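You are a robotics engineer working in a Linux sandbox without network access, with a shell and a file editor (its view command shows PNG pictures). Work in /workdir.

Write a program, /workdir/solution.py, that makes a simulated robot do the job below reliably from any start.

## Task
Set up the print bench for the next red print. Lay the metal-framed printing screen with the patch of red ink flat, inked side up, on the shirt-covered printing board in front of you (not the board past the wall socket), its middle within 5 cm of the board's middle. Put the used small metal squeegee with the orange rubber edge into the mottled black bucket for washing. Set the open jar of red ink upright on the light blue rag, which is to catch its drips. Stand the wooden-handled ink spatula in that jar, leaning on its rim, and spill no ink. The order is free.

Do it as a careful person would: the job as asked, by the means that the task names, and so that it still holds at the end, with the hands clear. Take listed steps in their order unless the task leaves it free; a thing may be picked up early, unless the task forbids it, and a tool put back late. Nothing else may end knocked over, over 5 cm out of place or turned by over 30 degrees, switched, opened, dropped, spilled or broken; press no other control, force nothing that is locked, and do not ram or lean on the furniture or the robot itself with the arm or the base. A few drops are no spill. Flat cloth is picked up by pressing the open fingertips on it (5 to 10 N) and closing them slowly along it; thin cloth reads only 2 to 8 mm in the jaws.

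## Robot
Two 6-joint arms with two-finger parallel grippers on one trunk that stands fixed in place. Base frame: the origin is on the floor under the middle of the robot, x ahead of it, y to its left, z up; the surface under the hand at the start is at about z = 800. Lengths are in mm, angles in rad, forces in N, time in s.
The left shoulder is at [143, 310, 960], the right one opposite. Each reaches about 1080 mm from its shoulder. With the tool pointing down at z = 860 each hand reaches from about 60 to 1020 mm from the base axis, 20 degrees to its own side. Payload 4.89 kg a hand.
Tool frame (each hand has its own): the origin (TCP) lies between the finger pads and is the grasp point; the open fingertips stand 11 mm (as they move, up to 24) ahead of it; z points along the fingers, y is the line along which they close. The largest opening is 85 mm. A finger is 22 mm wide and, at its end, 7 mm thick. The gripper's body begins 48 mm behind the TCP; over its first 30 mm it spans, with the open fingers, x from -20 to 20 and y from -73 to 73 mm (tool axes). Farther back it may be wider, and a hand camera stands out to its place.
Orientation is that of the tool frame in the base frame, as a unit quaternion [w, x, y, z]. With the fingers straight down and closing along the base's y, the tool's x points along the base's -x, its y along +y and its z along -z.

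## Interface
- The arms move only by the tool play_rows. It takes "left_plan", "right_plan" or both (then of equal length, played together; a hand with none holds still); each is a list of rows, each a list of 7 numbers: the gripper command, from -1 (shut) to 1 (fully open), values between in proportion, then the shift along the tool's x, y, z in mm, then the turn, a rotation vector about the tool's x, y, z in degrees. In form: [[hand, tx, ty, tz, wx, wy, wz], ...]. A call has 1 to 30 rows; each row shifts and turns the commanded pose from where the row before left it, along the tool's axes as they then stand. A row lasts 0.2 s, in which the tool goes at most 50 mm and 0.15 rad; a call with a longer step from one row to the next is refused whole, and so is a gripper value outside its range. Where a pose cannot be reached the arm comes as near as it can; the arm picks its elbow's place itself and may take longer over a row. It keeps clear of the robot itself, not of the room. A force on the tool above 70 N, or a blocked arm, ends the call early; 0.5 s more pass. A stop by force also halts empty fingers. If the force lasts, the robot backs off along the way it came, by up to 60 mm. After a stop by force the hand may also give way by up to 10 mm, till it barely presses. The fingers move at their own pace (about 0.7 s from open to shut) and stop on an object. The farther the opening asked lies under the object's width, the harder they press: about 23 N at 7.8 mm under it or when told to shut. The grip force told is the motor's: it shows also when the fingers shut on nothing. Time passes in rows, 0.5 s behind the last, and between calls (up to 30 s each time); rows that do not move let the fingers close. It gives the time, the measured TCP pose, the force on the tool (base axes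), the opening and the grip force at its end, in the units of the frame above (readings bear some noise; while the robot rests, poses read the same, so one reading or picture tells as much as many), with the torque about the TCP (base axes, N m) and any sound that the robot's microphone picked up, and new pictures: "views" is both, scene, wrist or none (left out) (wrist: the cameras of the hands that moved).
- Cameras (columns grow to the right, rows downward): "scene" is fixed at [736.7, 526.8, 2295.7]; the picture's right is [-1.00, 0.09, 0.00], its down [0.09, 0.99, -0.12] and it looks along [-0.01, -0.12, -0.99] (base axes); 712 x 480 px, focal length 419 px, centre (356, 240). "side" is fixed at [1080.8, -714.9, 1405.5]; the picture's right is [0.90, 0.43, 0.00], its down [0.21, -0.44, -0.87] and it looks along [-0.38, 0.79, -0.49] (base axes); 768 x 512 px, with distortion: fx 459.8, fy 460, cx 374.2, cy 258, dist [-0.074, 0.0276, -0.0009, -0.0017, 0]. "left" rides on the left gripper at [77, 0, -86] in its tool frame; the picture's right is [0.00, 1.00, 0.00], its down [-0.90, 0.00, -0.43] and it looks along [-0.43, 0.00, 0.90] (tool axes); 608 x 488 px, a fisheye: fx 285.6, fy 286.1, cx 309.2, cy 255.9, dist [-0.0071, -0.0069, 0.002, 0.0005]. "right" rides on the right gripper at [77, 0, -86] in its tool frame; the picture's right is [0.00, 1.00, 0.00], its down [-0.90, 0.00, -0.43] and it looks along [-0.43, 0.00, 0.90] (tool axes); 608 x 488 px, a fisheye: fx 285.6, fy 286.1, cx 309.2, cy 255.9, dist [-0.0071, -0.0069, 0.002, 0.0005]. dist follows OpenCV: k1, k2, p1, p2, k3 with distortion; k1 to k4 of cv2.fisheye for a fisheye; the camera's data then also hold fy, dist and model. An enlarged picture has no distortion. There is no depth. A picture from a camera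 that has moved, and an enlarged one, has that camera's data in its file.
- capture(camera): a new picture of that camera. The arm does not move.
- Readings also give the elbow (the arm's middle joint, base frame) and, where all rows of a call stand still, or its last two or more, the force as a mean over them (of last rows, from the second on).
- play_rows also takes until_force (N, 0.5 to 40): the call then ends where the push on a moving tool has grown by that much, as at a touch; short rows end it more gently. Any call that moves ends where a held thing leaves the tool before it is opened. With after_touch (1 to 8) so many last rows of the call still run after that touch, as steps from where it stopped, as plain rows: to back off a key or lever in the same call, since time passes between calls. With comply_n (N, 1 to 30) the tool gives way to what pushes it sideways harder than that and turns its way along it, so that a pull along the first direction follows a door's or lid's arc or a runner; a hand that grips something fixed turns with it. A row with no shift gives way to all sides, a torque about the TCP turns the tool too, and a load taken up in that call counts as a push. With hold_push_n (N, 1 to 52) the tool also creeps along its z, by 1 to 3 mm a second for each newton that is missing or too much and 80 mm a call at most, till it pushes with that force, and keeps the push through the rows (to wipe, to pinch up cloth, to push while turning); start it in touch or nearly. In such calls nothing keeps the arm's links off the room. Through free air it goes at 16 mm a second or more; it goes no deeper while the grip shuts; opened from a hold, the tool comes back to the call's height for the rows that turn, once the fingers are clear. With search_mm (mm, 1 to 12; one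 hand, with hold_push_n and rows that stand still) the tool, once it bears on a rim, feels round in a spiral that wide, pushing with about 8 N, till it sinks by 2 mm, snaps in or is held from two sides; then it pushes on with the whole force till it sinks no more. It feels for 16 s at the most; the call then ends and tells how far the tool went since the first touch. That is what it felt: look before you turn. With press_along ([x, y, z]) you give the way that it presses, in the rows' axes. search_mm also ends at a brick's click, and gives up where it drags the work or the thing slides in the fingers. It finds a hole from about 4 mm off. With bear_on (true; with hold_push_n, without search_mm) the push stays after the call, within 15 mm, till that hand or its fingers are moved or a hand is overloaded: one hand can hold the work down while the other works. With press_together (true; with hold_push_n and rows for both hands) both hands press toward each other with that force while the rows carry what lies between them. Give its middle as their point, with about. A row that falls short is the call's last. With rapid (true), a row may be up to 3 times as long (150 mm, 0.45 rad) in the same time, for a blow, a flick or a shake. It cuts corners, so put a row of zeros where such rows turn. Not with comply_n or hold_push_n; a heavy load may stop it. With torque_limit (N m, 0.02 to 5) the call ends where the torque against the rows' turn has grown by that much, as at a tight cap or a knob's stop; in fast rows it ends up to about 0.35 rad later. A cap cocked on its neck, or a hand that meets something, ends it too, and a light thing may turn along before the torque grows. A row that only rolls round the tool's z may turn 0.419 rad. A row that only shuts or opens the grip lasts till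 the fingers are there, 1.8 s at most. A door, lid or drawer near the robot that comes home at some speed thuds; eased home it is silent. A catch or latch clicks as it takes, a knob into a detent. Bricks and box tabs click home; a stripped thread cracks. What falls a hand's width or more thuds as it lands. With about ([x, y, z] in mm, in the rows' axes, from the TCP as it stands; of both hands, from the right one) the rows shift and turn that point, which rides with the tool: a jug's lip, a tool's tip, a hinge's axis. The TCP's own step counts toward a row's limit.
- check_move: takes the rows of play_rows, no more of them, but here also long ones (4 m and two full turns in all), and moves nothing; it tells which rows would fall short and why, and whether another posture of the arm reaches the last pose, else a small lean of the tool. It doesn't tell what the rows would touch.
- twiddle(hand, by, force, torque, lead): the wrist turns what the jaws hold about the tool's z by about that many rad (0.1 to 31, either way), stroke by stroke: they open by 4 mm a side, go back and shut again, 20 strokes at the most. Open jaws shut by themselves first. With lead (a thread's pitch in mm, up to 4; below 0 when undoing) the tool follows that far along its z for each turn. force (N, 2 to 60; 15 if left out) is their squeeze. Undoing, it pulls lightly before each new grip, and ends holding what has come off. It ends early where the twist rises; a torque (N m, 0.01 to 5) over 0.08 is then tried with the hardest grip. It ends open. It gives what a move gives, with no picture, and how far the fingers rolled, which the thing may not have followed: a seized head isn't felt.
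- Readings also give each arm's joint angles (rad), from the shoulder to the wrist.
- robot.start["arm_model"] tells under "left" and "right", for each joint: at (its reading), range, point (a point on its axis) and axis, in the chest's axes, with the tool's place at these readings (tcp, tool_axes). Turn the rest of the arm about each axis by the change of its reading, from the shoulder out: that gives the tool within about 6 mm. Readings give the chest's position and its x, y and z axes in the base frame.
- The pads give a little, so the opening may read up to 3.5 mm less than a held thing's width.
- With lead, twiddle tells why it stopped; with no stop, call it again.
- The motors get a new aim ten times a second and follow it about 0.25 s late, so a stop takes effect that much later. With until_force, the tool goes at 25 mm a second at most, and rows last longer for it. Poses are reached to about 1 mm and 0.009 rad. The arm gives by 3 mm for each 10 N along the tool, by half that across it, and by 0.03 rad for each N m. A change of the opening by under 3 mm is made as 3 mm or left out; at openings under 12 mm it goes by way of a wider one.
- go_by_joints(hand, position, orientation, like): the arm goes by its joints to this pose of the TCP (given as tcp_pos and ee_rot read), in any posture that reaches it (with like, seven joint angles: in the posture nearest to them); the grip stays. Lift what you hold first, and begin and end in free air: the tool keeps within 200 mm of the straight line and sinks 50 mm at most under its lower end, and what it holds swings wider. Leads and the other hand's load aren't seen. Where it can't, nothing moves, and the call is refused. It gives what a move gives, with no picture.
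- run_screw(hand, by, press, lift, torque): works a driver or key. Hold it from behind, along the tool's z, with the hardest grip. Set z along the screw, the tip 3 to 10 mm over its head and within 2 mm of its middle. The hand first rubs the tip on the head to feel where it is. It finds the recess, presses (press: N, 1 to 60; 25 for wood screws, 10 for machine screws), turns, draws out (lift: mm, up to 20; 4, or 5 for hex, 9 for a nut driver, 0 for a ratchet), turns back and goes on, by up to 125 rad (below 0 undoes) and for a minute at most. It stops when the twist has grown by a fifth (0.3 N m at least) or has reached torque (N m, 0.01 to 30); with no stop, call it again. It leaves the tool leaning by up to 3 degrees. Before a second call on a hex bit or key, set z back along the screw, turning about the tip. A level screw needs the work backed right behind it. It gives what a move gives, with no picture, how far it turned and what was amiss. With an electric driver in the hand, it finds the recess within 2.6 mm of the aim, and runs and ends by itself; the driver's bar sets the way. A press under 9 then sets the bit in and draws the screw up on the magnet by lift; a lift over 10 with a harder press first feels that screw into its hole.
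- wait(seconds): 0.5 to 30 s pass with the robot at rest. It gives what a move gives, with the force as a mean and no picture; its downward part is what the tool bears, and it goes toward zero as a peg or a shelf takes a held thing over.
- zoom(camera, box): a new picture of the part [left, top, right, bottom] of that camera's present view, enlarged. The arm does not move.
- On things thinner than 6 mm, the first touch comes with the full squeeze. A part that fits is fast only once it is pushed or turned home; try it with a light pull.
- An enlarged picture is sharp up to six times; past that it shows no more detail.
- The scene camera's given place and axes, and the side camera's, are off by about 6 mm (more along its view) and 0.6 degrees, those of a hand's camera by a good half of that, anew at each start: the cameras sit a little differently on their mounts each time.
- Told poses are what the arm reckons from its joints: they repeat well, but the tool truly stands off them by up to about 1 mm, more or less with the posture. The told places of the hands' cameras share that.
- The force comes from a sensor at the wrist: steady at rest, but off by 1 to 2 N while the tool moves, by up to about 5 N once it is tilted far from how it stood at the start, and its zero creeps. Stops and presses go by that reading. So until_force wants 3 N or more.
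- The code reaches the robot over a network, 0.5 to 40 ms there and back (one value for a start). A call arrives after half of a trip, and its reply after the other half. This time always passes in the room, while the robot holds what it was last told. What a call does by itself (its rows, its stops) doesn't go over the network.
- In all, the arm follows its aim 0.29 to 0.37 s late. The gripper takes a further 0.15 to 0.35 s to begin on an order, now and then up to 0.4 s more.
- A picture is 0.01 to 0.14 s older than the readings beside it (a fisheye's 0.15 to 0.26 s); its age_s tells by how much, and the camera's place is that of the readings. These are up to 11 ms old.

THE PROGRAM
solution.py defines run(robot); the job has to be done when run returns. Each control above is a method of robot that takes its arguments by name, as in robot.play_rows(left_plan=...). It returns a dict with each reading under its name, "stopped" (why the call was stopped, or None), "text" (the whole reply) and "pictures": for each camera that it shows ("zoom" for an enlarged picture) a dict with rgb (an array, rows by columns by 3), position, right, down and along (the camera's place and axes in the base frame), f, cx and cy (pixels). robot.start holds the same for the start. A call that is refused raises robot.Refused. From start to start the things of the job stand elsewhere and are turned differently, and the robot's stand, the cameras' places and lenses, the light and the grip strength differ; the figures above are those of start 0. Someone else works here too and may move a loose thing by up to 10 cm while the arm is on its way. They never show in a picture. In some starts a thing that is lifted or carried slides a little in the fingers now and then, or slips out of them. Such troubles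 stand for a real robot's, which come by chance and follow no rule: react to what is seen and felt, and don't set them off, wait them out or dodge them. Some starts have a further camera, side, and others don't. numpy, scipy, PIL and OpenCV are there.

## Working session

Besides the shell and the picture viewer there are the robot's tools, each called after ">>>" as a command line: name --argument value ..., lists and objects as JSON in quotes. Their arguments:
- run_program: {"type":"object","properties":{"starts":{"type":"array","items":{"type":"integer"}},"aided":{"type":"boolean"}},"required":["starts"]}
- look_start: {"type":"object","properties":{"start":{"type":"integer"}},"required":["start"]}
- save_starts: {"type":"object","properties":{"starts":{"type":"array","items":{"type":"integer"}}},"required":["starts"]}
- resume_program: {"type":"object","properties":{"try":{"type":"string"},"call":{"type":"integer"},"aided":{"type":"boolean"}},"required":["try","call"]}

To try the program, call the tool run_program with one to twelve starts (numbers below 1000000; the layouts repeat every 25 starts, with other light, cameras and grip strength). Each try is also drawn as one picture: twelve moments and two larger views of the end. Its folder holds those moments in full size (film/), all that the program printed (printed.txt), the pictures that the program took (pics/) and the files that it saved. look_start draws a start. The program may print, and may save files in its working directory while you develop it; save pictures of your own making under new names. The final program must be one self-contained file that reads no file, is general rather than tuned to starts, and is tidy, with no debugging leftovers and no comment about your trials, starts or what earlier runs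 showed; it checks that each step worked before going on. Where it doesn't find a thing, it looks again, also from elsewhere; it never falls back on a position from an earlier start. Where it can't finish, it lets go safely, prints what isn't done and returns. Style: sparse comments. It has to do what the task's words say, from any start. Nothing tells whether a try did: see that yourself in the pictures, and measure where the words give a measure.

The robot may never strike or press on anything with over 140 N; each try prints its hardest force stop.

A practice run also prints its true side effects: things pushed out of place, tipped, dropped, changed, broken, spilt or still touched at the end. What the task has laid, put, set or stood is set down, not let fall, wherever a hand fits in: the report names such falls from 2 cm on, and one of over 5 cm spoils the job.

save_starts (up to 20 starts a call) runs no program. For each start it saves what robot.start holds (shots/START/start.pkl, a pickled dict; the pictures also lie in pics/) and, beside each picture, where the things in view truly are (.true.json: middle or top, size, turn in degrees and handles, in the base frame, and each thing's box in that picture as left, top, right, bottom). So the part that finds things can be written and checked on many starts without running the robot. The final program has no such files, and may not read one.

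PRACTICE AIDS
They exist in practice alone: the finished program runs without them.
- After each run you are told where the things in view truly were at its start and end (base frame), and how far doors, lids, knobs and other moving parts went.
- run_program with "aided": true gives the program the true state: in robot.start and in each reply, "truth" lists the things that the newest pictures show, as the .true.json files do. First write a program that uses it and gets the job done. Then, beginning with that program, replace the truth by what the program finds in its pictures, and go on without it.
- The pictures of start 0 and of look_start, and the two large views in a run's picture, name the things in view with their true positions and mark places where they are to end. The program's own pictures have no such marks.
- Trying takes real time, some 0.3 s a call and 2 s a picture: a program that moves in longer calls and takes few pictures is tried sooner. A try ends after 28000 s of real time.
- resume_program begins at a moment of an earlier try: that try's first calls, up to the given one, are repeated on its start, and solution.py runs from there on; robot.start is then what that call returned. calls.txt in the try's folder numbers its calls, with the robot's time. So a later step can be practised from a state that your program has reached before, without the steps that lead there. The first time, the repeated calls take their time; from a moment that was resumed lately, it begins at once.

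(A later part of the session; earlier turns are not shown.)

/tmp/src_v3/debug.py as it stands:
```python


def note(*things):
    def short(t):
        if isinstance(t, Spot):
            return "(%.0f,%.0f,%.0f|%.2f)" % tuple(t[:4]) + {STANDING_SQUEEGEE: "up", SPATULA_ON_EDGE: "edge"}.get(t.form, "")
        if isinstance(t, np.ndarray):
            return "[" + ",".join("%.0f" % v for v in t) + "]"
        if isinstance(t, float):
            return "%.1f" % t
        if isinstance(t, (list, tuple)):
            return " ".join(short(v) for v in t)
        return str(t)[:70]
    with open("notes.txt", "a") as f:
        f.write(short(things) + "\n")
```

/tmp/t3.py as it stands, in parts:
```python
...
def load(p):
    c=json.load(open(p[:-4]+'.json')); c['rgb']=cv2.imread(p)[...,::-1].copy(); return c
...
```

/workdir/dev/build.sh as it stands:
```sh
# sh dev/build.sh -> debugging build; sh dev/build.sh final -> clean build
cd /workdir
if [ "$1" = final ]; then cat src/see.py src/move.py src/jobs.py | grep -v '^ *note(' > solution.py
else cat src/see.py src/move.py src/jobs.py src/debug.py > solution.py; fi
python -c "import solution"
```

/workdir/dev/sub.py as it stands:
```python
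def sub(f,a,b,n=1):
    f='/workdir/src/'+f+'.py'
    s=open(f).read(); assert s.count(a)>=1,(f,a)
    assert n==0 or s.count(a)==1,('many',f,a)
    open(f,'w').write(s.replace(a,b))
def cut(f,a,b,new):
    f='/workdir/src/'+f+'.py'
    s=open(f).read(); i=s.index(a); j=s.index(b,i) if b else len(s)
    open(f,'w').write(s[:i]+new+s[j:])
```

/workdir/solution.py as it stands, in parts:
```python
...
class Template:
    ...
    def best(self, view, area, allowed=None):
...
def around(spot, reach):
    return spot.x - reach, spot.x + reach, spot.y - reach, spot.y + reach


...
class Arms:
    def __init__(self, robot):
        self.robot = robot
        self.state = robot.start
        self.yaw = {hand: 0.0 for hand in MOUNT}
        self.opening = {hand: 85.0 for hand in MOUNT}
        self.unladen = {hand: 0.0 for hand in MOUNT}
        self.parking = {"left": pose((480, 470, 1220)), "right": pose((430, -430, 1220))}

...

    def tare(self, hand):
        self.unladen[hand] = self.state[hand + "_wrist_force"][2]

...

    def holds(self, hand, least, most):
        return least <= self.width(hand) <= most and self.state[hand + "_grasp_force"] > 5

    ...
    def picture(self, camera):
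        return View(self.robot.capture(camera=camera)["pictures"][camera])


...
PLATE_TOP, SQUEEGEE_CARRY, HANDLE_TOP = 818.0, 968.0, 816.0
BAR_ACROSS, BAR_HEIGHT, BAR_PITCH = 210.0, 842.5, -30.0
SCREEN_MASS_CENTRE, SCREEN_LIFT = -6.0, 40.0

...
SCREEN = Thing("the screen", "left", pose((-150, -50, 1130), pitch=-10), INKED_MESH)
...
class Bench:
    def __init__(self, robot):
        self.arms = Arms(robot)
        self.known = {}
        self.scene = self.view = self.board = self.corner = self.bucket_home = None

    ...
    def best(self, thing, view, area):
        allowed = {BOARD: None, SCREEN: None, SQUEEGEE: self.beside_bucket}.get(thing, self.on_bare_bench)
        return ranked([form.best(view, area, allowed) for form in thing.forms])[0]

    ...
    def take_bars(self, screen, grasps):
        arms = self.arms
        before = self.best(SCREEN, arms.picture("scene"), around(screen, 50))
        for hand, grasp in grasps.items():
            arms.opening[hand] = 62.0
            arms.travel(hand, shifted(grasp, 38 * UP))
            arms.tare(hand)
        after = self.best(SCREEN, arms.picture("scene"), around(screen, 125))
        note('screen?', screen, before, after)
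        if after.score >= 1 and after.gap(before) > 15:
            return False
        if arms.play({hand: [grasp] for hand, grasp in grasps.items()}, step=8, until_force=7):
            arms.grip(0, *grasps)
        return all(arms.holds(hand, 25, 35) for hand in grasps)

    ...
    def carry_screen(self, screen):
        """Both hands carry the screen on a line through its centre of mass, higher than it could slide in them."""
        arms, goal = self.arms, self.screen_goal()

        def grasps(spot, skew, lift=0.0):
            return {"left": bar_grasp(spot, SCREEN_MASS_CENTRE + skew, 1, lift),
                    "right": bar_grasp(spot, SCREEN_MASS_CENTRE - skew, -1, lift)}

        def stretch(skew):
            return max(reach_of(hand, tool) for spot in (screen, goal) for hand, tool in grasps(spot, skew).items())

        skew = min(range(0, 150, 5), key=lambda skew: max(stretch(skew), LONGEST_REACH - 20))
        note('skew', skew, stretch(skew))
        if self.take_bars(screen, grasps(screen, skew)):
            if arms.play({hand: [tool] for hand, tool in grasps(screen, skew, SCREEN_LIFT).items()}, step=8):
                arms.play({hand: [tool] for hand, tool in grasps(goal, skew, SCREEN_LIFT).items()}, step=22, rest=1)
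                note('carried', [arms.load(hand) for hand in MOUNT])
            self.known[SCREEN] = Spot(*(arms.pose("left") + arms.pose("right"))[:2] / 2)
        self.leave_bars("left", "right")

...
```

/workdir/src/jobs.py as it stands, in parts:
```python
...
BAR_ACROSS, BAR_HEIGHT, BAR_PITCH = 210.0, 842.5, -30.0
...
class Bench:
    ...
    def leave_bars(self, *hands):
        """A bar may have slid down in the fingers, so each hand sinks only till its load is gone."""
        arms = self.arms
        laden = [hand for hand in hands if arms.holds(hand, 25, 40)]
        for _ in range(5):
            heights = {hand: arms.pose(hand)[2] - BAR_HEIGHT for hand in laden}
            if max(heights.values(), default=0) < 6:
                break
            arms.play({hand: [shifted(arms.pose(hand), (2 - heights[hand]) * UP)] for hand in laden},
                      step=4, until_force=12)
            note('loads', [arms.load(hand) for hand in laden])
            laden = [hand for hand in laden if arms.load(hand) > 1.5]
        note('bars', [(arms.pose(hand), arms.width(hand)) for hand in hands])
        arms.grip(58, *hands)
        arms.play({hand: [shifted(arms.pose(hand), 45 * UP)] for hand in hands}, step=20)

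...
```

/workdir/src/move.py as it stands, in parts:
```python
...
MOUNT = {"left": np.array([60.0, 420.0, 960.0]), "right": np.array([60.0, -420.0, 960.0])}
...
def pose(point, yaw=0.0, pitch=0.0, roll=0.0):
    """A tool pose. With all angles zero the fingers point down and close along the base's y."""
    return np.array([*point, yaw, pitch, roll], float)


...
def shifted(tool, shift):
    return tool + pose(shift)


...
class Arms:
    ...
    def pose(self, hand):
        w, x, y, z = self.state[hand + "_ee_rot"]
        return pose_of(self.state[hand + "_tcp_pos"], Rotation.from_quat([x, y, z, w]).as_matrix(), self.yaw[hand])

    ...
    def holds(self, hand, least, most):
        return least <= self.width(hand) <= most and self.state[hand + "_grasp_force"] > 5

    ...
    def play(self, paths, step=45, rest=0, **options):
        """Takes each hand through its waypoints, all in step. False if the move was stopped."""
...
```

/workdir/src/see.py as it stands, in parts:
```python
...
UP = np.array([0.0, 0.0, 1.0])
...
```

>>> run_program --starts '[114,115,123,58,61,63]'

```text
start 114: the program ran to its end; ended at 275 s after 142 calls; force stops 0; side effects: none; picture: runs/043_start114/film.png
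truly, at the start (base frame, mm): inking screen middle [881.0, 530.0, 827.0], turned -90.0 degrees; left platen top [878.0, -110.0, 812.0], turned -90.0 degrees; small squeegee middle [439.0, 718.0, 810.0], turned 175.0 degrees; small bucket middle [367.0, 287.0, 880.0], turned -176.0 degrees; red ink jar middle [388.0, -223.0, 843.0], turned 83.0 degrees; wiping rag middle [400.0, -39.0, 802.0], its own corners [[295.0, 48.0, 800.0], [310.0, -143.0, 800.0], [501.0, -124.0, 800.0], [485.0, 65.0, 800.0]], 96% lying open; ink spatula middle [313.0, -350.0, 808.0], turned 0.0 degrees; red jar top [388.0, -223.0, 804.0], turned 83.0 degrees
truly, at the end (base frame, mm): inking screen middle [867.0, -112.0, 829.0], turned -90.0 degrees; left platen top [878.0, -110.0, 812.0], turned -90.0 degrees; small squeegee middle [395.0, 285.0, 859.0], turned -12.0 degrees; small bucket middle [390.0, 279.0, 880.0], turned -176.0 degrees; red ink jar middle [398.0, -41.0, 843.0], turned 80.0 degrees; wiping rag middle [400.0, -38.0, 801.0], its own corners [[293.0, 51.0, 800.0], [309.0, -144.0, 800.0], [502.0, -124.0, 800.0], [487.0, 68.0, 800.0]], 98% lying open; ink spatula middle [401.0, -72.0, 878.0], turned 95.0 degrees; red jar top [398.0, -41.0, 805.0], turned 80.0 degrees
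The bench is set up.

start 115: the program ran to its end; ended at 262 s after 129 calls; force stops 0; side effects: none; picture: runs/043_start115/film.png
truly, at the start (base frame, mm): inking screen middle [881.0, 630.0, 827.0], turned -90.0 degrees; left platen top [878.0, -10.0, 812.0], turned -90.0 degrees; small squeegee middle [434.0, 704.0, 810.0], turned -150.0 degrees; small bucket middle [347.0, 310.0, 880.0], turned -177.0 degrees; red ink jar middle [446.0, -130.0, 843.0], turned 57.0 degrees; wiping rag middle [400.0, 61.0, 802.0], its own corners [[295.0, 148.0, 800.0], [310.0, -43.0, 800.0], [501.0, -24.0, 800.0], [485.0, 165.0, 800.0]], 96% lying open; ink spatula middle [313.0, -250.0, 808.0], turned 0.0 degrees; red jar top [446.0, -130.0, 804.0], turned 57.0 degrees
truly, at the end (base frame, mm): inking screen middle [868.0, -7.0, 829.0], turned -90.0 degrees; left platen top [878.0, -10.0, 812.0], turned -90.0 degrees; small squeegee middle [381.0, 305.0, 859.0], turned -11.0 degrees; small bucket middle [381.0, 297.0, 880.0], turned -176.0 degrees; red ink jar middle [407.0, 56.0, 843.0], turned 46.0 degrees; wiping rag middle [400.0, 61.0, 801.0], its own corners [[294.0, 151.0, 800.0], [309.0, -44.0, 800.0], [502.0, -25.0, 800.0], [487.0, 168.0, 800.0]], 99% lying open; ink spatula middle [406.0, 25.0, 878.0], turned 91.0 degrees; red jar top [407.0, 56.0, 805.0], turned 46.0 degrees
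The bench is set up.

start 123: the program ran to its end; ended at 252 s after 125 calls; force stops 0; side effects: none; picture: runs/043_start123/film.png
truly, at the start (base frame, mm): inking screen middle [981.0, 730.0, 827.0], turned -90.0 degrees; left platen top [978.0, 90.0, 812.0], turned -90.0 degrees; small squeegee middle [491.0, 828.0, 810.0], turned -27.0 degrees; small bucket middle [518.0, 423.0, 880.0], turned -174.0 degrees; red ink jar middle [449.0, -40.0, 843.0], turned -75.0 degrees; wiping rag middle [500.0, 161.0, 802.0], its own corners [[395.0, 248.0, 800.0], [410.0, 57.0, 800.0], [601.0, 76.0, 800.0], [585.0, 265.0, 800.0]], 96% lying open; ink spatula middle [413.0, -150.0, 808.0], turned 0.0 degrees; red jar top [449.0, -40.0, 804.0], turned -75.0 degrees
truly, at the end (base frame, mm): inking screen middle [970.0, 89.0, 829.0], turned -90.0 degrees; left platen top [978.0, 90.0, 812.0], turned -90.0 degrees; small squeegee middle [521.0, 418.0, 859.0], turned -9.0 degrees; small bucket middle [518.0, 423.0, 880.0], turned -174.0 degrees; red ink jar middle [498.0, 155.0, 843.0], turned -75.0 degrees; wiping rag middle [500.0, 161.0, 801.0], its own corners [[394.0, 250.0, 800.0], [409.0, 56.0, 800.0], [602.0, 75.0, 800.0], [587.0, 268.0, 800.0]], 99% lying open; ink spatula middle [499.0, 124.0, 878.0], turned 90.0 degrees; red jar top [498.0, 155.0, 805.0], turned -75.0 degrees
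The bench is set up.

start 58: the program ran to its end; ended at 290 s after 140 calls; force stops 0; side effects: none; picture: runs/043_start58/film.png
truly, at the start (base frame, mm): inking screen middle [981.0, 780.0, 827.0], turned -90.0 degrees; left platen top [978.0, 140.0, 812.0], turned -90.0 degrees; small squeegee middle [481.0, 806.0, 810.0], turned -180.0 degrees; small bucket middle [482.0, 493.0, 880.0], turned 145.0 degrees; red ink jar middle [552.0, 25.0, 843.0], turned -158.0 degrees; wiping rag middle [500.0, 211.0, 802.0], its own corners [[395.0, 298.0, 800.0], [410.0, 107.0, 800.0], [601.0, 126.0, 800.0], [585.0, 315.0, 800.0]], 96% lying open; ink spatula middle [413.0, -100.0, 808.0], turned 0.0 degrees; red jar top [552.0, 25.0, 804.0], turned -158.0 degrees
truly, at the end (base frame, mm): inking screen middle [966.0, 133.0, 829.0], turned -90.0 degrees; left platen top [978.0, 140.0, 812.0], turned -90.0 degrees; small squeegee middle [486.0, 495.0, 859.0], turned -4.0 degrees; small bucket middle [482.0, 493.0, 880.0], turned 145.0 degrees; red ink jar middle [500.0, 211.0, 843.0], turned -157.0 degrees; wiping rag middle [500.0, 211.0, 801.0], its own corners [[394.0, 300.0, 800.0], [409.0, 106.0, 800.0], [602.0, 125.0, 800.0], [587.0, 318.0, 800.0]], 98% lying open; ink spatula middle [503.0, 180.0, 878.0], turned 96.0 degrees; red jar top [500.0, 211.0, 805.0], turned -157.0 degrees
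The bench is set up.

start 61: the program ran to its end; ended at 266 s after 133 calls; force stops 0; side effects: none; picture: runs/043_start61/film.png
truly, at the start (base frame, mm): inking screen middle [981.0, 680.0, 827.0], turned -90.0 degrees; left platen top [978.0, 40.0, 812.0], turned -90.0 degrees; small squeegee middle [562.0, 798.0, 810.0], turned 67.0 degrees; small bucket middle [495.0, 427.0, 880.0], turned 16.0 degrees; red ink jar middle [537.0, -100.0, 843.0], turned 5.0 degrees; wiping rag middle [500.0, 111.0, 802.0], its own corners [[395.0, 198.0, 800.0], [410.0, 7.0, 800.0], [601.0, 26.0, 800.0], [585.0, 215.0, 800.0]], 96% lying open; ink spatula middle [413.0, -200.0, 808.0], turned 0.0 degrees; red jar top [537.0, -100.0, 804.0], turned 5.0 degrees
truly, at the end (base frame, mm): inking screen middle [970.0, 36.0, 829.0], turned -90.0 degrees; left platen top [978.0, 40.0, 812.0], turned -90.0 degrees; small squeegee middle [499.0, 419.0, 859.0], turned -55.0 degrees; small bucket middle [495.0, 427.0, 880.0], turned 16.0 degrees; red ink jar middle [505.0, 105.0, 843.0], turned 2.0 degrees; wiping rag middle [500.0, 111.0, 801.0], its own corners [[394.0, 200.0, 800.0], [409.0, 6.0, 800.0], [603.0, 25.0, 800.0], [587.0, 218.0, 800.0]], 99% lying open; ink spatula middle [511.0, 74.0, 879.0], turned 95.0 degrees; red jar top [505.0, 105.0, 805.0], turned 2.0 degrees
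The bench is set up.

start 63: the program ran to its end; ended at 292 s after 141 calls; force stops 0; side effects: none; picture: runs/043_start63/film.png
truly, at the start (base frame, mm): inking screen middle [931.0, 780.0, 827.0], turned -90.0 degrees; left platen top [928.0, 140.0, 812.0], turned -90.0 degrees; small squeegee middle [367.0, 774.0, 810.0], turned 56.0 degrees; small bucket middle [475.0, 478.0, 880.0], turned -179.0 degrees; red ink jar middle [385.0, 19.0, 843.0], turned 104.0 degrees; wiping rag middle [450.0, 211.0, 802.0], its own corners [[345.0, 298.0, 800.0], [360.0, 107.0, 800.0], [551.0, 126.0, 800.0], [535.0, 315.0, 800.0]], 96% lying open; ink spatula middle [363.0, -100.0, 808.0], turned 0.0 degrees; red jar top [385.0, 19.0, 804.0], turned 104.0 degrees
truly, at the end (base frame, mm): inking screen middle [918.0, 140.0, 829.0], turned -90.0 degrees; left platen top [928.0, 140.0, 812.0], turned -90.0 degrees; small squeegee middle [480.0, 478.0, 859.0], turned -58.0 degrees; small bucket middle [475.0, 478.0, 880.0], turned -179.0 degrees; red ink jar middle [456.0, 210.0, 843.0], turned 98.0 degrees; wiping rag middle [450.0, 212.0, 801.0], its own corners [[344.0, 301.0, 800.0], [360.0, 106.0, 800.0], [552.0, 125.0, 800.0], [537.0, 318.0, 800.0]], 99% lying open; ink spatula middle [466.0, 180.0, 880.0], turned 100.0 degrees; red jar top [456.0, 210.0, 805.0], turned 98.0 degrees
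The bench is set up.
```

```bash
cd /workdir; r=$(ls runs | tail -1 | cut -c1-3); for d in runs/${r}_*; do echo == $d; grep -E 'SEE bucket|close|^bucket|loads|carried|^bars|held thing|TROUBLE|MISS|limit' $d/notes.txt | cut -c1-100 | tr '\n' ';'; echo; done
```

```text
== runs/043_start114
SEE bucket (363,286,0|2.03);close (363,289,0|1.19) [22,-10,0];SEE bucket (385,277,0|2.17);bucket (396,272,0|1.58) 16.0;SEE bucket (384,278,0|2.08);STOP left [845,144,882,3,-30,6] 0.0 left hand): the held thing left the tool; the commanded pose is ;bars [845,144,882,3,-30,6] 0.0;MISS screen (866,354,0|0.00) (868,430,0|1.91);loads -8.7;bars [837,-96,848,0,-31,1] 29.9;carried 4.7 6.1;loads 4.6 5.2;bars [852,98,844,0,-30,-0] 29.9 [851,-321,845,0,-30,0] 29.9;MISS spatula (310,-350,-1|1.43) (385,-416,-0|1.50);
== runs/043_start115
SEE bucket (351,316,0|1.94);close (352,316,0|1.40) [35,-12,0];SEE bucket (384,303,0|2.00);bucket (381,299,0|1.87) 16.0;SEE bucket (383,303,0|1.97);loads -13.2;bars [844,7,850,0,-31,0] 30.0;carried 5.0 5.6;loads 4.1 5.6;bars [857,203,846,0,-30,-0] 30.0 [857,-217,845,0,-30,0] 30.0;
== runs/043_start123
SEE bucket (515,424,0|2.21);bucket (521,419,0|2.09) 16.0;SEE bucket (515,422,0|2.21);loads -8.7;bars [939,104,849,0,-30,1] 30.0;carried 5.0 6.2;loads 4.1 -0.3;bars [1025,299,846,-0,-30,-0] 30.0 [883,-120,849,-0,-31,-0] 30.0;MISS spatula (412,-151,-1|1.57) (442,-204,-0|1.51);
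== runs/043_start58
SEE bucket (484,489,0|2.36);bucket (486,489,0|1.53) 16.0;SEE bucket (481,488,0|2.30);loads -11.3;bars [943,148,850,-0,-30,0] 30.1;STOP left [1057,561,882,-1,-30,-0] 0.0 right [874,141,877,1,-30,2] 30.8 left hand): the held thing l;carried 0.7 6.6;loads 3.5;bars [1056,561,882,-1,-30,-0] 0.0 [874,142,847,0,-30,1] 30.1;carried 5.4 5.7;loads 1.2 5.0;bars [1047,344,847,-0,-30,0] 30.1 [867,-76,845,0,-30,1] 30.1;
== runs/043_start61
SEE bucket (492,423,0|2.44);bucket (500,423,0|1.83) 15.9;SEE bucket (493,424,0|2.43);loads -0.4;bars [939,51,863,1,-31,2] 30.0;STOP left [987,326,882,0,-30,0] 31.4 right [919,-96,883,-0,-30,0] 0.0 right hand): the held thing le;carried 6.7 0.7;loads 2.0;bars [988,327,846,0,-30,1] 30.0 [919,-96,883,-0,-30,0] 0.0;carried 4.5 5.5;loads -3.1 4.3;bars [955,246,850,0,-30,1] 30.0 [953,-173,846,0,-30,0] 30.0;
== runs/043_start63
SEE bucket (475,475,0|2.19);STOP left [463,682,971,90,-0,0] 0.0 left hand): the held thing left the tool; the commanded pose is ;SEE bucket (476,476,0|2.26);bucket (479,480,0|2.25) 16.1;SEE bucket (476,476,0|2.30);loads -10.5;bars [894,155,851,0,-31,1] 30.1;carried 5.7 6.9;loads 1.7 2.8;bars [974,350,847,0,-30,0] 30.1 [845,-71,846,0,-30,0] 30.1;MISS spatula (370,-99,-1|1.55) (418,-115,-1|1.41);
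```

```bash
cd /workdir/dev; python - <<'E'
from sub import *
cut('jobs','''        laden = [hand for hand in hands if arms.holds''','''        note('bars',''','''        for _ in range(5):
            heights = {hand: arms.pose(hand)[2] - BAR_HEIGHT for hand in hands
                       if arms.holds(hand, 25, 40) and arms.load(hand) > 1.5}
            if max(heights.values(), default=0) < 6:
                break
            arms.play({hand: [shifted(arms.pose(hand), (2 - height) * UP)] for hand, height in heights.items()},
                      step=4, until_force=12)
            note('loads', [arms.load(hand) for hand in hands])
''')
E
cd ..; sh dev/build.sh; echo ok
```

```text
ok
```

>>> resume_program --try "037_start114" --call 7

```text
start 114: the program ran to its end; ended at 255 s after 124 calls; force stops 0; side effects: none; picture: runs/044_start114/film.png
truly, at the start (base frame, mm): inking screen middle [881.0, 530.0, 827.0], turned -90.0 degrees; left platen top [878.0, -110.0, 812.0], turned -90.0 degrees; small squeegee middle [439.0, 718.0, 810.0], turned 175.0 degrees; small bucket middle [367.0, 287.0, 880.0], turned -176.0 degrees; red ink jar middle [388.0, -223.0, 843.0], turned 83.0 degrees; wiping rag middle [400.0, -39.0, 802.0], its own corners [[295.0, 48.0, 800.0], [310.0, -143.0, 800.0], [501.0, -124.0, 800.0], [485.0, 65.0, 800.0]], 96% lying open; ink spatula middle [313.0, -350.0, 808.0], turned 0.0 degrees; red jar top [388.0, -223.0, 804.0], turned 83.0 degrees
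truly, at the end (base frame, mm): inking screen middle [868.0, -113.0, 829.0], turned -90.0 degrees; left platen top [878.0, -110.0, 812.0], turned -90.0 degrees; small squeegee middle [394.0, 285.0, 859.0], turned -11.0 degrees; small bucket middle [389.0, 278.0, 880.0], turned -176.0 degrees; red ink jar middle [398.0, -41.0, 843.0], turned 81.0 degrees; wiping rag middle [400.0, -38.0, 801.0], its own corners [[294.0, 51.0, 800.0], [309.0, -144.0, 800.0], [502.0, -124.0, 800.0], [487.0, 68.0, 800.0]], 98% lying open; ink spatula middle [398.0, -73.0, 878.0], turned 90.0 degrees; red jar top [398.0, -41.0, 805.0], turned 81.0 degrees
The bench is set up.
```

>>> resume_program --try "032_start115" --call 7

```text
start 115: the program ran to its end; ended at 279 s after 133 calls; force stops 0; side effects: none; picture: runs/045_start115/film.png
truly, at the start (base frame, mm): inking screen middle [881.0, 630.0, 827.0], turned -90.0 degrees; left platen top [878.0, -10.0, 812.0], turned -90.0 degrees; small squeegee middle [434.0, 704.0, 810.0], turned -150.0 degrees; small bucket middle [347.0, 310.0, 880.0], turned -177.0 degrees; red ink jar middle [446.0, -130.0, 843.0], turned 57.0 degrees; wiping rag middle [400.0, 61.0, 802.0], its own corners [[295.0, 148.0, 800.0], [310.0, -43.0, 800.0], [501.0, -24.0, 800.0], [485.0, 165.0, 800.0]], 96% lying open; ink spatula middle [313.0, -250.0, 808.0], turned 0.0 degrees; red jar top [446.0, -130.0, 804.0], turned 57.0 degrees
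truly, at the end (base frame, mm): inking screen middle [866.0, -6.0, 829.0], turned -90.0 degrees; left platen top [878.0, -10.0, 812.0], turned -90.0 degrees; small squeegee middle [381.0, 309.0, 859.0], turned -11.0 degrees; small bucket middle [383.0, 300.0, 880.0], turned -177.0 degrees; red ink jar middle [407.0, 56.0, 843.0], turned 49.0 degrees; wiping rag middle [400.0, 61.0, 801.0], its own corners [[294.0, 150.0, 800.0], [309.0, -44.0, 800.0], [503.0, -25.0, 800.0], [487.0, 168.0, 800.0]], 99% lying open; ink spatula middle [408.0, 25.0, 878.0], turned 92.0 degrees; red jar top [407.0, 56.0, 805.0], turned 49.0 degrees
The bench is set up.
```

```bash
cd /workdir; for d in $(ls -d runs/* | tail -2); do echo == $d; grep -E 'SEE bucket|close|^bucket|loads|carried|^bars|held thing|TROUBLE|MISS|limit' $d/notes.txt | cut -c1-100 | tr '\n' ';'; echo; done
```

```text
== runs/044_start114
SEE bucket (363,287,0|2.05);close (347,351,0|1.34) [22,-10,0];MISS bucket (363,287,0|2.05) (353,350,0|2.22);SEE bucket (353,351,0|2.00);close (354,352,0|1.21) [32,-74,0];SEE bucket (385,278,0|2.14);bucket (393,272,0|1.64) 16.0;SEE bucket (383,276,0|2.06);bars [836,-96,850,0,-30,1] 29.9;carried 7.7 -0.1;loads 3.7 1.5;bars [852,98,847,1,-30,1] 29.9 [851,-321,880,-0,-30,0] 29.9;
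== runs/045_start115
SEE bucket (350,317,0|1.94);close (358,399,0|1.42) [35,-12,0];MISS bucket (350,317,0|1.94) (363,412,0|2.40);SEE bucket (363,412,0|2.03);close (365,413,0|1.47) [22,-108,0];SEE bucket (386,306,0|2.06);bucket (381,303,0|1.91) 16.0;SEE bucket (385,305,0|2.02);bars [844,8,850,-0,-30,0] 30.0;carried 4.9 6.5;loads 2.8 5.9;bars [858,204,846,0,-30,0] 30.0 [856,-216,845,0,-30,0] 30.0;
```

```bash
cd /workdir; grep -n -B6 -A3 'carried' runs/044_start114/notes.txt | cut -c1-170; sed -n '78,112p' runs/044_start114/calls.txt | tr '\n' ';'
```

```text
33-SEE screen (871,532,0|1.90)
34-screen? (871,532,0|1.90) (882,521,-1|1.45) (884,520,-0|1.61)
35-bars [836,-96,850,0,-30,1] 29.9
36-SEE screen (857,116,0|1.91)
37-skew 0 647.9
38-screen? (857,116,0|1.91) (867,107,-0|1.75) (866,108,-0|1.90)
39:carried 7.7 -0.1
40-loads 3.7 1.5
41-bars [852,98,847,1,-30,1] 29.9 [851,-321,880,-0,-30,0] 29.9
42-SEE screen (858,-110,0|1.96)
78 146.3 s play_rows;79 146.3 s capture;80 149.4 s play_rows;81 152.2 s play_rows;82 152.3 s capture;83 152.4 s capture;84 155.4 s play_rows;85 155.5 s capture;86 157.7 s play_rows;87 159.8 s play_rows;88 161.6 s play_rows;89 165.6 s play_rows;90 167.6 s play_rows;91 170.7 s play_rows;92 171.9 s play_rows;93 172.9 s play_rows;94 175.8 s play_rows;95 175.8 s capture;96 175.9 s capture;97 179.8 s play_rows;98 184.6 s play_rows;99 184.6 s capture;100 186.8 s play_rows;101 189.0 s play_rows;102 190.7 s play_rows;103 193.7 s play_rows;104 196.3 s play_rows;105 199.3 s play_rows;106 200.6 s play_rows;107 201.8 s play_rows;108 205.4 s play_rows;109 208.6 s play_rows;110 208.7 s capture;111 212.8 s play_rows;112 216.2 s play_rows;
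```

```bash
cd /workdir; cat > dev/d11.py <<'E'

def run(robot):
    b = Bench(robot); arms = b.arms
    r = robot.wait(seconds=0.5); arms.state = r
    s = robot.capture(camera="scene")
    t = {t["name"]: t for t in s["truth"]}["inking screen"]
    print({k: t[k] for k in t if k not in ("box",)})
    print([(arms.pose(h).round(1).tolist(), r[h + "_width"], r[h + "_wrist_force"], r[h + "_wrist_torque"]) for h in MOUNT])
    for h in MOUNT: robot.capture(camera=h)
E
cat src/see.py src/move.py src/jobs.py src/debug.py dev/d11.py > solution.py
```

```text
(no output)
```

>>> resume_program --try "044_start114" --call 99 --aided true

```text
start 114: the program ran to its end; ended at 186 s after 4 calls; force stops 0; side effects: none; picture: runs/046_start114/film.png
truly, at the start (base frame, mm): inking screen middle [881.0, 530.0, 827.0], turned -90.0 degrees; left platen top [878.0, -110.0, 812.0], turned -90.0 degrees; small squeegee middle [439.0, 718.0, 810.0], turned 175.0 degrees; small bucket middle [367.0, 287.0, 880.0], turned -176.0 degrees; red ink jar middle [388.0, -223.0, 843.0], turned 83.0 degrees; wiping rag middle [400.0, -39.0, 802.0], its own corners [[295.0, 48.0, 800.0], [310.0, -143.0, 800.0], [501.0, -124.0, 800.0], [485.0, 65.0, 800.0]], 96% lying open; ink spatula middle [313.0, -350.0, 808.0], turned 0.0 degrees; red jar top [388.0, -223.0, 804.0], turned 83.0 degrees
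truly, at the end (base frame, mm): inking screen middle [866.0, 112.0, 829.0], turned -90.0 degrees; left platen top [878.0, -110.0, 812.0], turned -90.0 degrees; small squeegee middle [394.0, 286.0, 859.0], turned -9.0 degrees; small bucket middle [389.0, 278.0, 880.0], turned -176.0 degrees; red ink jar middle [399.0, -41.0, 843.0], turned 82.0 degrees; wiping rag middle [400.0, -39.0, 801.0], its own corners [[294.0, 50.0, 800.0], [309.0, -144.0, 800.0], [502.0, -125.0, 800.0], [487.0, 68.0, 800.0]], 99% lying open; ink spatula middle [313.0, -350.0, 808.0], turned 0.0 degrees; red jar top [399.0, -41.0, 805.0], turned 82.0 degrees; black shirt middle [856.0, -110.0, 811.0], its own corners [[1190.0, -350.0, 814.0], [1191.0, 130.0, 813.0], [655.0, 281.0, 801.0], [654.0, -501.0, 801.0]], 100% lying open
{'name': 'inking screen', 'centre': [866.0, 112.0, 829.0], 'size': [450.0, 632.0, 30.0], 'yaw': -90.0, 'tilt': 0, 'foot_top_z': [812.0, 845.0], 'handles': [[565.0, 113.0, 831.0], [861.0, 322.0, 830.0], [1155.0, 112.0, 832.0]]}
[([849.7, 324.3, 880.6, -0.2, -29.9, -0.3], 62.4, [0.6, -1.1, -0.6], [0.18, 0.05, 0.07]), ([852.8, -95.6, 879.3, -0.0, -29.9, -0.1], 62.4, [0.8, 1.0, 0.2], [-0.09, 0.08, -0.09])]
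```

>>> resume_program --try "044_start114" --call 105 --aided true

```text
start 114: the program ran to its end; ended at 201 s after 4 calls; force stops 0; side effects: none; picture: runs/047_start114/film.png
truly, at the start (base frame, mm): inking screen middle [881.0, 530.0, 827.0], turned -90.0 degrees; left platen top [878.0, -110.0, 812.0], turned -90.0 degrees; small squeegee middle [439.0, 718.0, 810.0], turned 175.0 degrees; small bucket middle [367.0, 287.0, 880.0], turned -176.0 degrees; red ink jar middle [388.0, -223.0, 843.0], turned 83.0 degrees; wiping rag middle [400.0, -39.0, 802.0], its own corners [[295.0, 48.0, 800.0], [310.0, -143.0, 800.0], [501.0, -124.0, 800.0], [485.0, 65.0, 800.0]], 96% lying open; ink spatula middle [313.0, -350.0, 808.0], turned 0.0 degrees; red jar top [388.0, -223.0, 804.0], turned 83.0 degrees
truly, at the end (base frame, mm): inking screen middle [865.0, -115.0, 829.0], turned -90.0 degrees; left platen top [878.0, -110.0, 812.0], turned -90.0 degrees; small squeegee middle [394.0, 286.0, 859.0], turned -9.0 degrees; small bucket middle [389.0, 278.0, 880.0], turned -176.0 degrees; red ink jar middle [399.0, -41.0, 843.0], turned 82.0 degrees; wiping rag middle [400.0, -39.0, 801.0], its own corners [[294.0, 50.0, 800.0], [309.0, -144.0, 800.0], [502.0, -125.0, 800.0], [487.0, 68.0, 800.0]], 99% lying open; ink spatula middle [313.0, -350.0, 808.0], turned 0.0 degrees; red jar top [399.0, -41.0, 805.0], turned 82.0 degrees; black shirt middle [856.0, -110.0, 811.0], its own corners [[1190.0, -350.0, 814.0], [1191.0, 130.0, 813.0], [655.0, 280.0, 801.0], [654.0, -500.0, 801.0]], 100% lying open; clean cup middle [970.0, -630.0, 843.0], turned -90.0 degrees
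{'name': 'inking screen', 'centre': [865.0, -115.0, 829.0], 'size': [450.0, 632.0, 30.0], 'yaw': -90.0, 'tilt': 0, 'foot_top_z': [814.0, 844.0], 'handles': [[564.0, -114.0, 832.0], [859.0, 95.0, 832.0], [1154.0, -115.0, 832.0]]}
[([849.2, 97.1, 847.9, 1.3, -30.2, 2.7], 58.0, [-1.0, -1.4, 0.2], [0.21, -0.12, 0.12]), ([850.8, -320.5, 880.9, 1.3, -29.7, 3.1], 57.6, [0.5, 0.8, -0.2], [-0.09, 0.01, -0.08])]
```

>>> resume_program --try "044_start114" --call 103 --aided true

```text
start 114: the program ran to its end; ended at 195 s after 4 calls; force stops 0; side effects: print screen is still touched; picture: runs/048_start114/film.png
truly, at the start (base frame, mm): inking screen middle [881.0, 530.0, 827.0], turned -90.0 degrees; left platen top [878.0, -110.0, 812.0], turned -90.0 degrees; small squeegee middle [439.0, 718.0, 810.0], turned 175.0 degrees; small bucket middle [367.0, 287.0, 880.0], turned -176.0 degrees; red ink jar middle [388.0, -223.0, 843.0], turned 83.0 degrees; wiping rag middle [400.0, -39.0, 802.0], its own corners [[295.0, 48.0, 800.0], [310.0, -143.0, 800.0], [501.0, -124.0, 800.0], [485.0, 65.0, 800.0]], 96% lying open; ink spatula middle [313.0, -350.0, 808.0], turned 0.0 degrees; red jar top [388.0, -223.0, 804.0], turned 83.0 degrees
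truly, at the end (base frame, mm): inking screen middle [865.0, -112.0, 867.0], turned -90.0 degrees; left platen top [878.0, -110.0, 812.0], turned -90.0 degrees; small squeegee middle [394.0, 286.0, 859.0], turned -9.0 degrees; small bucket middle [389.0, 278.0, 880.0], turned -176.0 degrees; red ink jar middle [399.0, -41.0, 843.0], turned 82.0 degrees; wiping rag middle [400.0, -39.0, 801.0], its own corners [[294.0, 50.0, 800.0], [309.0, -144.0, 800.0], [502.0, -125.0, 800.0], [487.0, 68.0, 800.0]], 99% lying open; ink spatula middle [313.0, -350.0, 808.0], turned 0.0 degrees; red jar top [399.0, -41.0, 805.0], turned 82.0 degrees; black shirt middle [856.0, -110.0, 811.0], its own corners [[1190.0, -350.0, 814.0], [1191.0, 130.0, 813.0], [655.0, 281.0, 801.0], [654.0, -501.0, 801.0]], 100% lying open; clean cup middle [970.0, -630.0, 843.0], turned -90.0 degrees
{'name': 'inking screen', 'centre': [865.0, -112.0, 867.0], 'size': [450.0, 632.0, 30.0], 'yaw': -90.0, 'tilt': 0, 'foot_top_z': [850.0, 883.0], 'handles': [[564.0, -110.0, 868.0], [861.0, 98.0, 869.0], [1154.0, -114.0, 871.0]]}
[([850.3, 98.2, 881.9, -0.2, -29.9, -0.4], 29.9, [0.2, -0.8, -5.8], [-0.1, 0.1, -0.05]), ([850.4, -320.9, 882.8, -0.3, -29.9, 0.2], 29.9, [-0.2, 0.9, -5.1], [0.15, 0.0, 0.27])]
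```

>>> resume_program --try "044_start114" --call 104 --aided true

```text
start 114: the program ran to its end; ended at 198 s after 4 calls; force stops 0; side effects: print screen is still touched; picture: runs/049_start114/film.png
truly, at the start (base frame, mm): inking screen middle [881.0, 530.0, 827.0], turned -90.0 degrees; left platen top [878.0, -110.0, 812.0], turned -90.0 degrees; small squeegee middle [439.0, 718.0, 810.0], turned 175.0 degrees; small bucket middle [367.0, 287.0, 880.0], turned -176.0 degrees; red ink jar middle [388.0, -223.0, 843.0], turned 83.0 degrees; wiping rag middle [400.0, -39.0, 802.0], its own corners [[295.0, 48.0, 800.0], [310.0, -143.0, 800.0], [501.0, -124.0, 800.0], [485.0, 65.0, 800.0]], 96% lying open; ink spatula middle [313.0, -350.0, 808.0], turned 0.0 degrees; red jar top [388.0, -223.0, 804.0], turned 83.0 degrees
truly, at the end (base frame, mm): inking screen middle [865.0, -113.0, 848.0], turned -90.0 degrees; left platen top [878.0, -110.0, 812.0], turned -90.0 degrees; small squeegee middle [394.0, 286.0, 859.0], turned -9.0 degrees; small bucket middle [389.0, 278.0, 880.0], turned -176.0 degrees; red ink jar middle [399.0, -41.0, 843.0], turned 82.0 degrees; wiping rag middle [400.0, -39.0, 801.0], its own corners [[294.0, 50.0, 800.0], [309.0, -144.0, 800.0], [502.0, -125.0, 800.0], [487.0, 68.0, 800.0]], 99% lying open; ink spatula middle [313.0, -350.0, 808.0], turned 0.0 degrees; red jar top [399.0, -41.0, 805.0], turned 82.0 degrees; black shirt middle [857.0, -110.0, 811.0], its own corners [[1190.0, -350.0, 814.0], [1191.0, 130.0, 813.0], [656.0, 280.0, 801.0], [654.0, -501.0, 801.0]], 100% lying open; clean cup middle [970.0, -630.0, 843.0], turned -90.0 degrees
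{'name': 'inking screen', 'centre': [865.0, -113.0, 848.0], 'size': [450.0, 632.0, 30.0], 'yaw': -90.0, 'tilt': 5, 'foot_top_z': [813.0, 882.0], 'handles': [[564.0, -111.0, 851.0], [860.0, 96.0, 833.0], [1154.0, -114.0, 851.0]]}
[([850.4, 97.5, 857.7, 0.8, -30.1, 0.9], 30.8, [-0.3, -4.2, -1.9], [-0.38, -0.26, 0.42]), ([850.4, -320.6, 880.5, 1.8, -30.1, 3.6], 30.4, [-0.1, 3.4, -7.8], [-0.55, 0.09, -0.03])]
```

```bash
cd /workdir/dev; python - <<'E'
from sub import *
cut('move','    def tare(self, hand):','    def holds(self, hand','''    def weigh(self):
        """The downward force on each tool, at rest."""
        self.state = self.robot.wait(seconds=0.5)
        return {hand: -self.state[hand + "_wrist_force"][2] for hand in MOUNT}

''')
sub('move','''        self.unladen = {hand: 0.0 for hand in MOUNT}
''','')
sub('jobs','''            arms.tare(hand)
''','')
sub('jobs','''        after = self.best(SCREEN, arms.picture("scene"), around(screen, 125))
''','''        after = self.best(SCREEN, arms.picture("scene"), around(screen, 125))
        self.unladen = arms.weigh()
''')
sub('jobs','self.corner = self.bucket_home = None','self.corner = self.bucket_home = self.unladen = None')
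cut('jobs','''        for _ in range(5):
            heights =''','''        note('bars',''','''        for _ in range(5):
            heights = {hand: arms.pose(hand)[2] - BAR_HEIGHT for hand in hands if arms.holds(hand, 25, 40)}
            if 6 <= max(heights.values(), default=0) < BAR_OVERLAP:
                weights = arms.weigh()
                note('loads', [weights[hand] - self.unladen[hand] for hand in hands], list(heights.values()))
                heights = {hand: heights[hand] for hand in heights if weights[hand] > self.unladen[hand] + 1.5}
            if max(heights.values(), default=0) < 6:
                break
            arms.play({hand: [shifted(arms.pose(hand), (2 - height) * UP)] for hand, height in heights.items()},
                      step=4, until_force=12)
''')
sub('jobs','''BAR_ACROSS, BAR_HEIGHT, BAR_PITCH = 210.0, 842.5, -30.0
''','''BAR_ACROSS, BAR_HEIGHT, BAR_PITCH, BAR_OVERLAP = 210.0, 842.5, -30.0, 28.0
''')
sub('jobs','''                note('carried', [arms.load(hand) for hand in MOUNT])
''','')
E
cd ..; sh dev/build.sh; sed -n '/def take_bars/,/def slide_screen/p' solution.py
```

```text
    def take_bars(self, screen, grasps):
        arms = self.arms
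        before = self.best(SCREEN, arms.picture("scene"), around(screen, 50))
        for hand, grasp in grasps.items():
            arms.opening[hand] = 62.0
            arms.travel(hand, shifted(grasp, 38 * UP))
        after = self.best(SCREEN, arms.picture("scene"), around(screen, 125))
        self.unladen = arms.weigh()
        note('screen?', screen, before, after)
        if after.score >= 1 and after.gap(before) > 15:
            return False
        if arms.play({hand: [grasp] for hand, grasp in grasps.items()}, step=8, until_force=7):
            arms.grip(0, *grasps)
        return all(arms.holds(hand, 25, 35) for hand in grasps)

    def leave_bars(self, *hands):
        """A bar may have slid down in the fingers, so each hand sinks only till its load is gone."""
        arms = self.arms
        for _ in range(5):
            heights = {hand: arms.pose(hand)[2] - BAR_HEIGHT for hand in hands if arms.holds(hand, 25, 40)}
            if 6 <= max(heights.values(), default=0) < BAR_OVERLAP:
                weights = arms.weigh()
                note('loads', [weights[hand] - self.unladen[hand] for hand in hands], list(heights.values()))
                heights = {hand: heights[hand] for hand in heights if weights[hand] > self.unladen[hand] + 1.5}
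            if max(heights.values(), default=0) < 6:
                break
            arms.play({hand: [shifted(arms.pose(hand), (2 - height) * UP)] for hand, height in heights.items()},
                      step=4, until_force=12)
        note('bars', [(arms.pose(hand), arms.width(hand)) for hand in hands])
        arms.grip(58, *hands)
        arms.play({hand: [shifted(arms.pose(hand), 45 * UP)] for hand in hands}, step=20)

    def slide_screen(self, screen):
```

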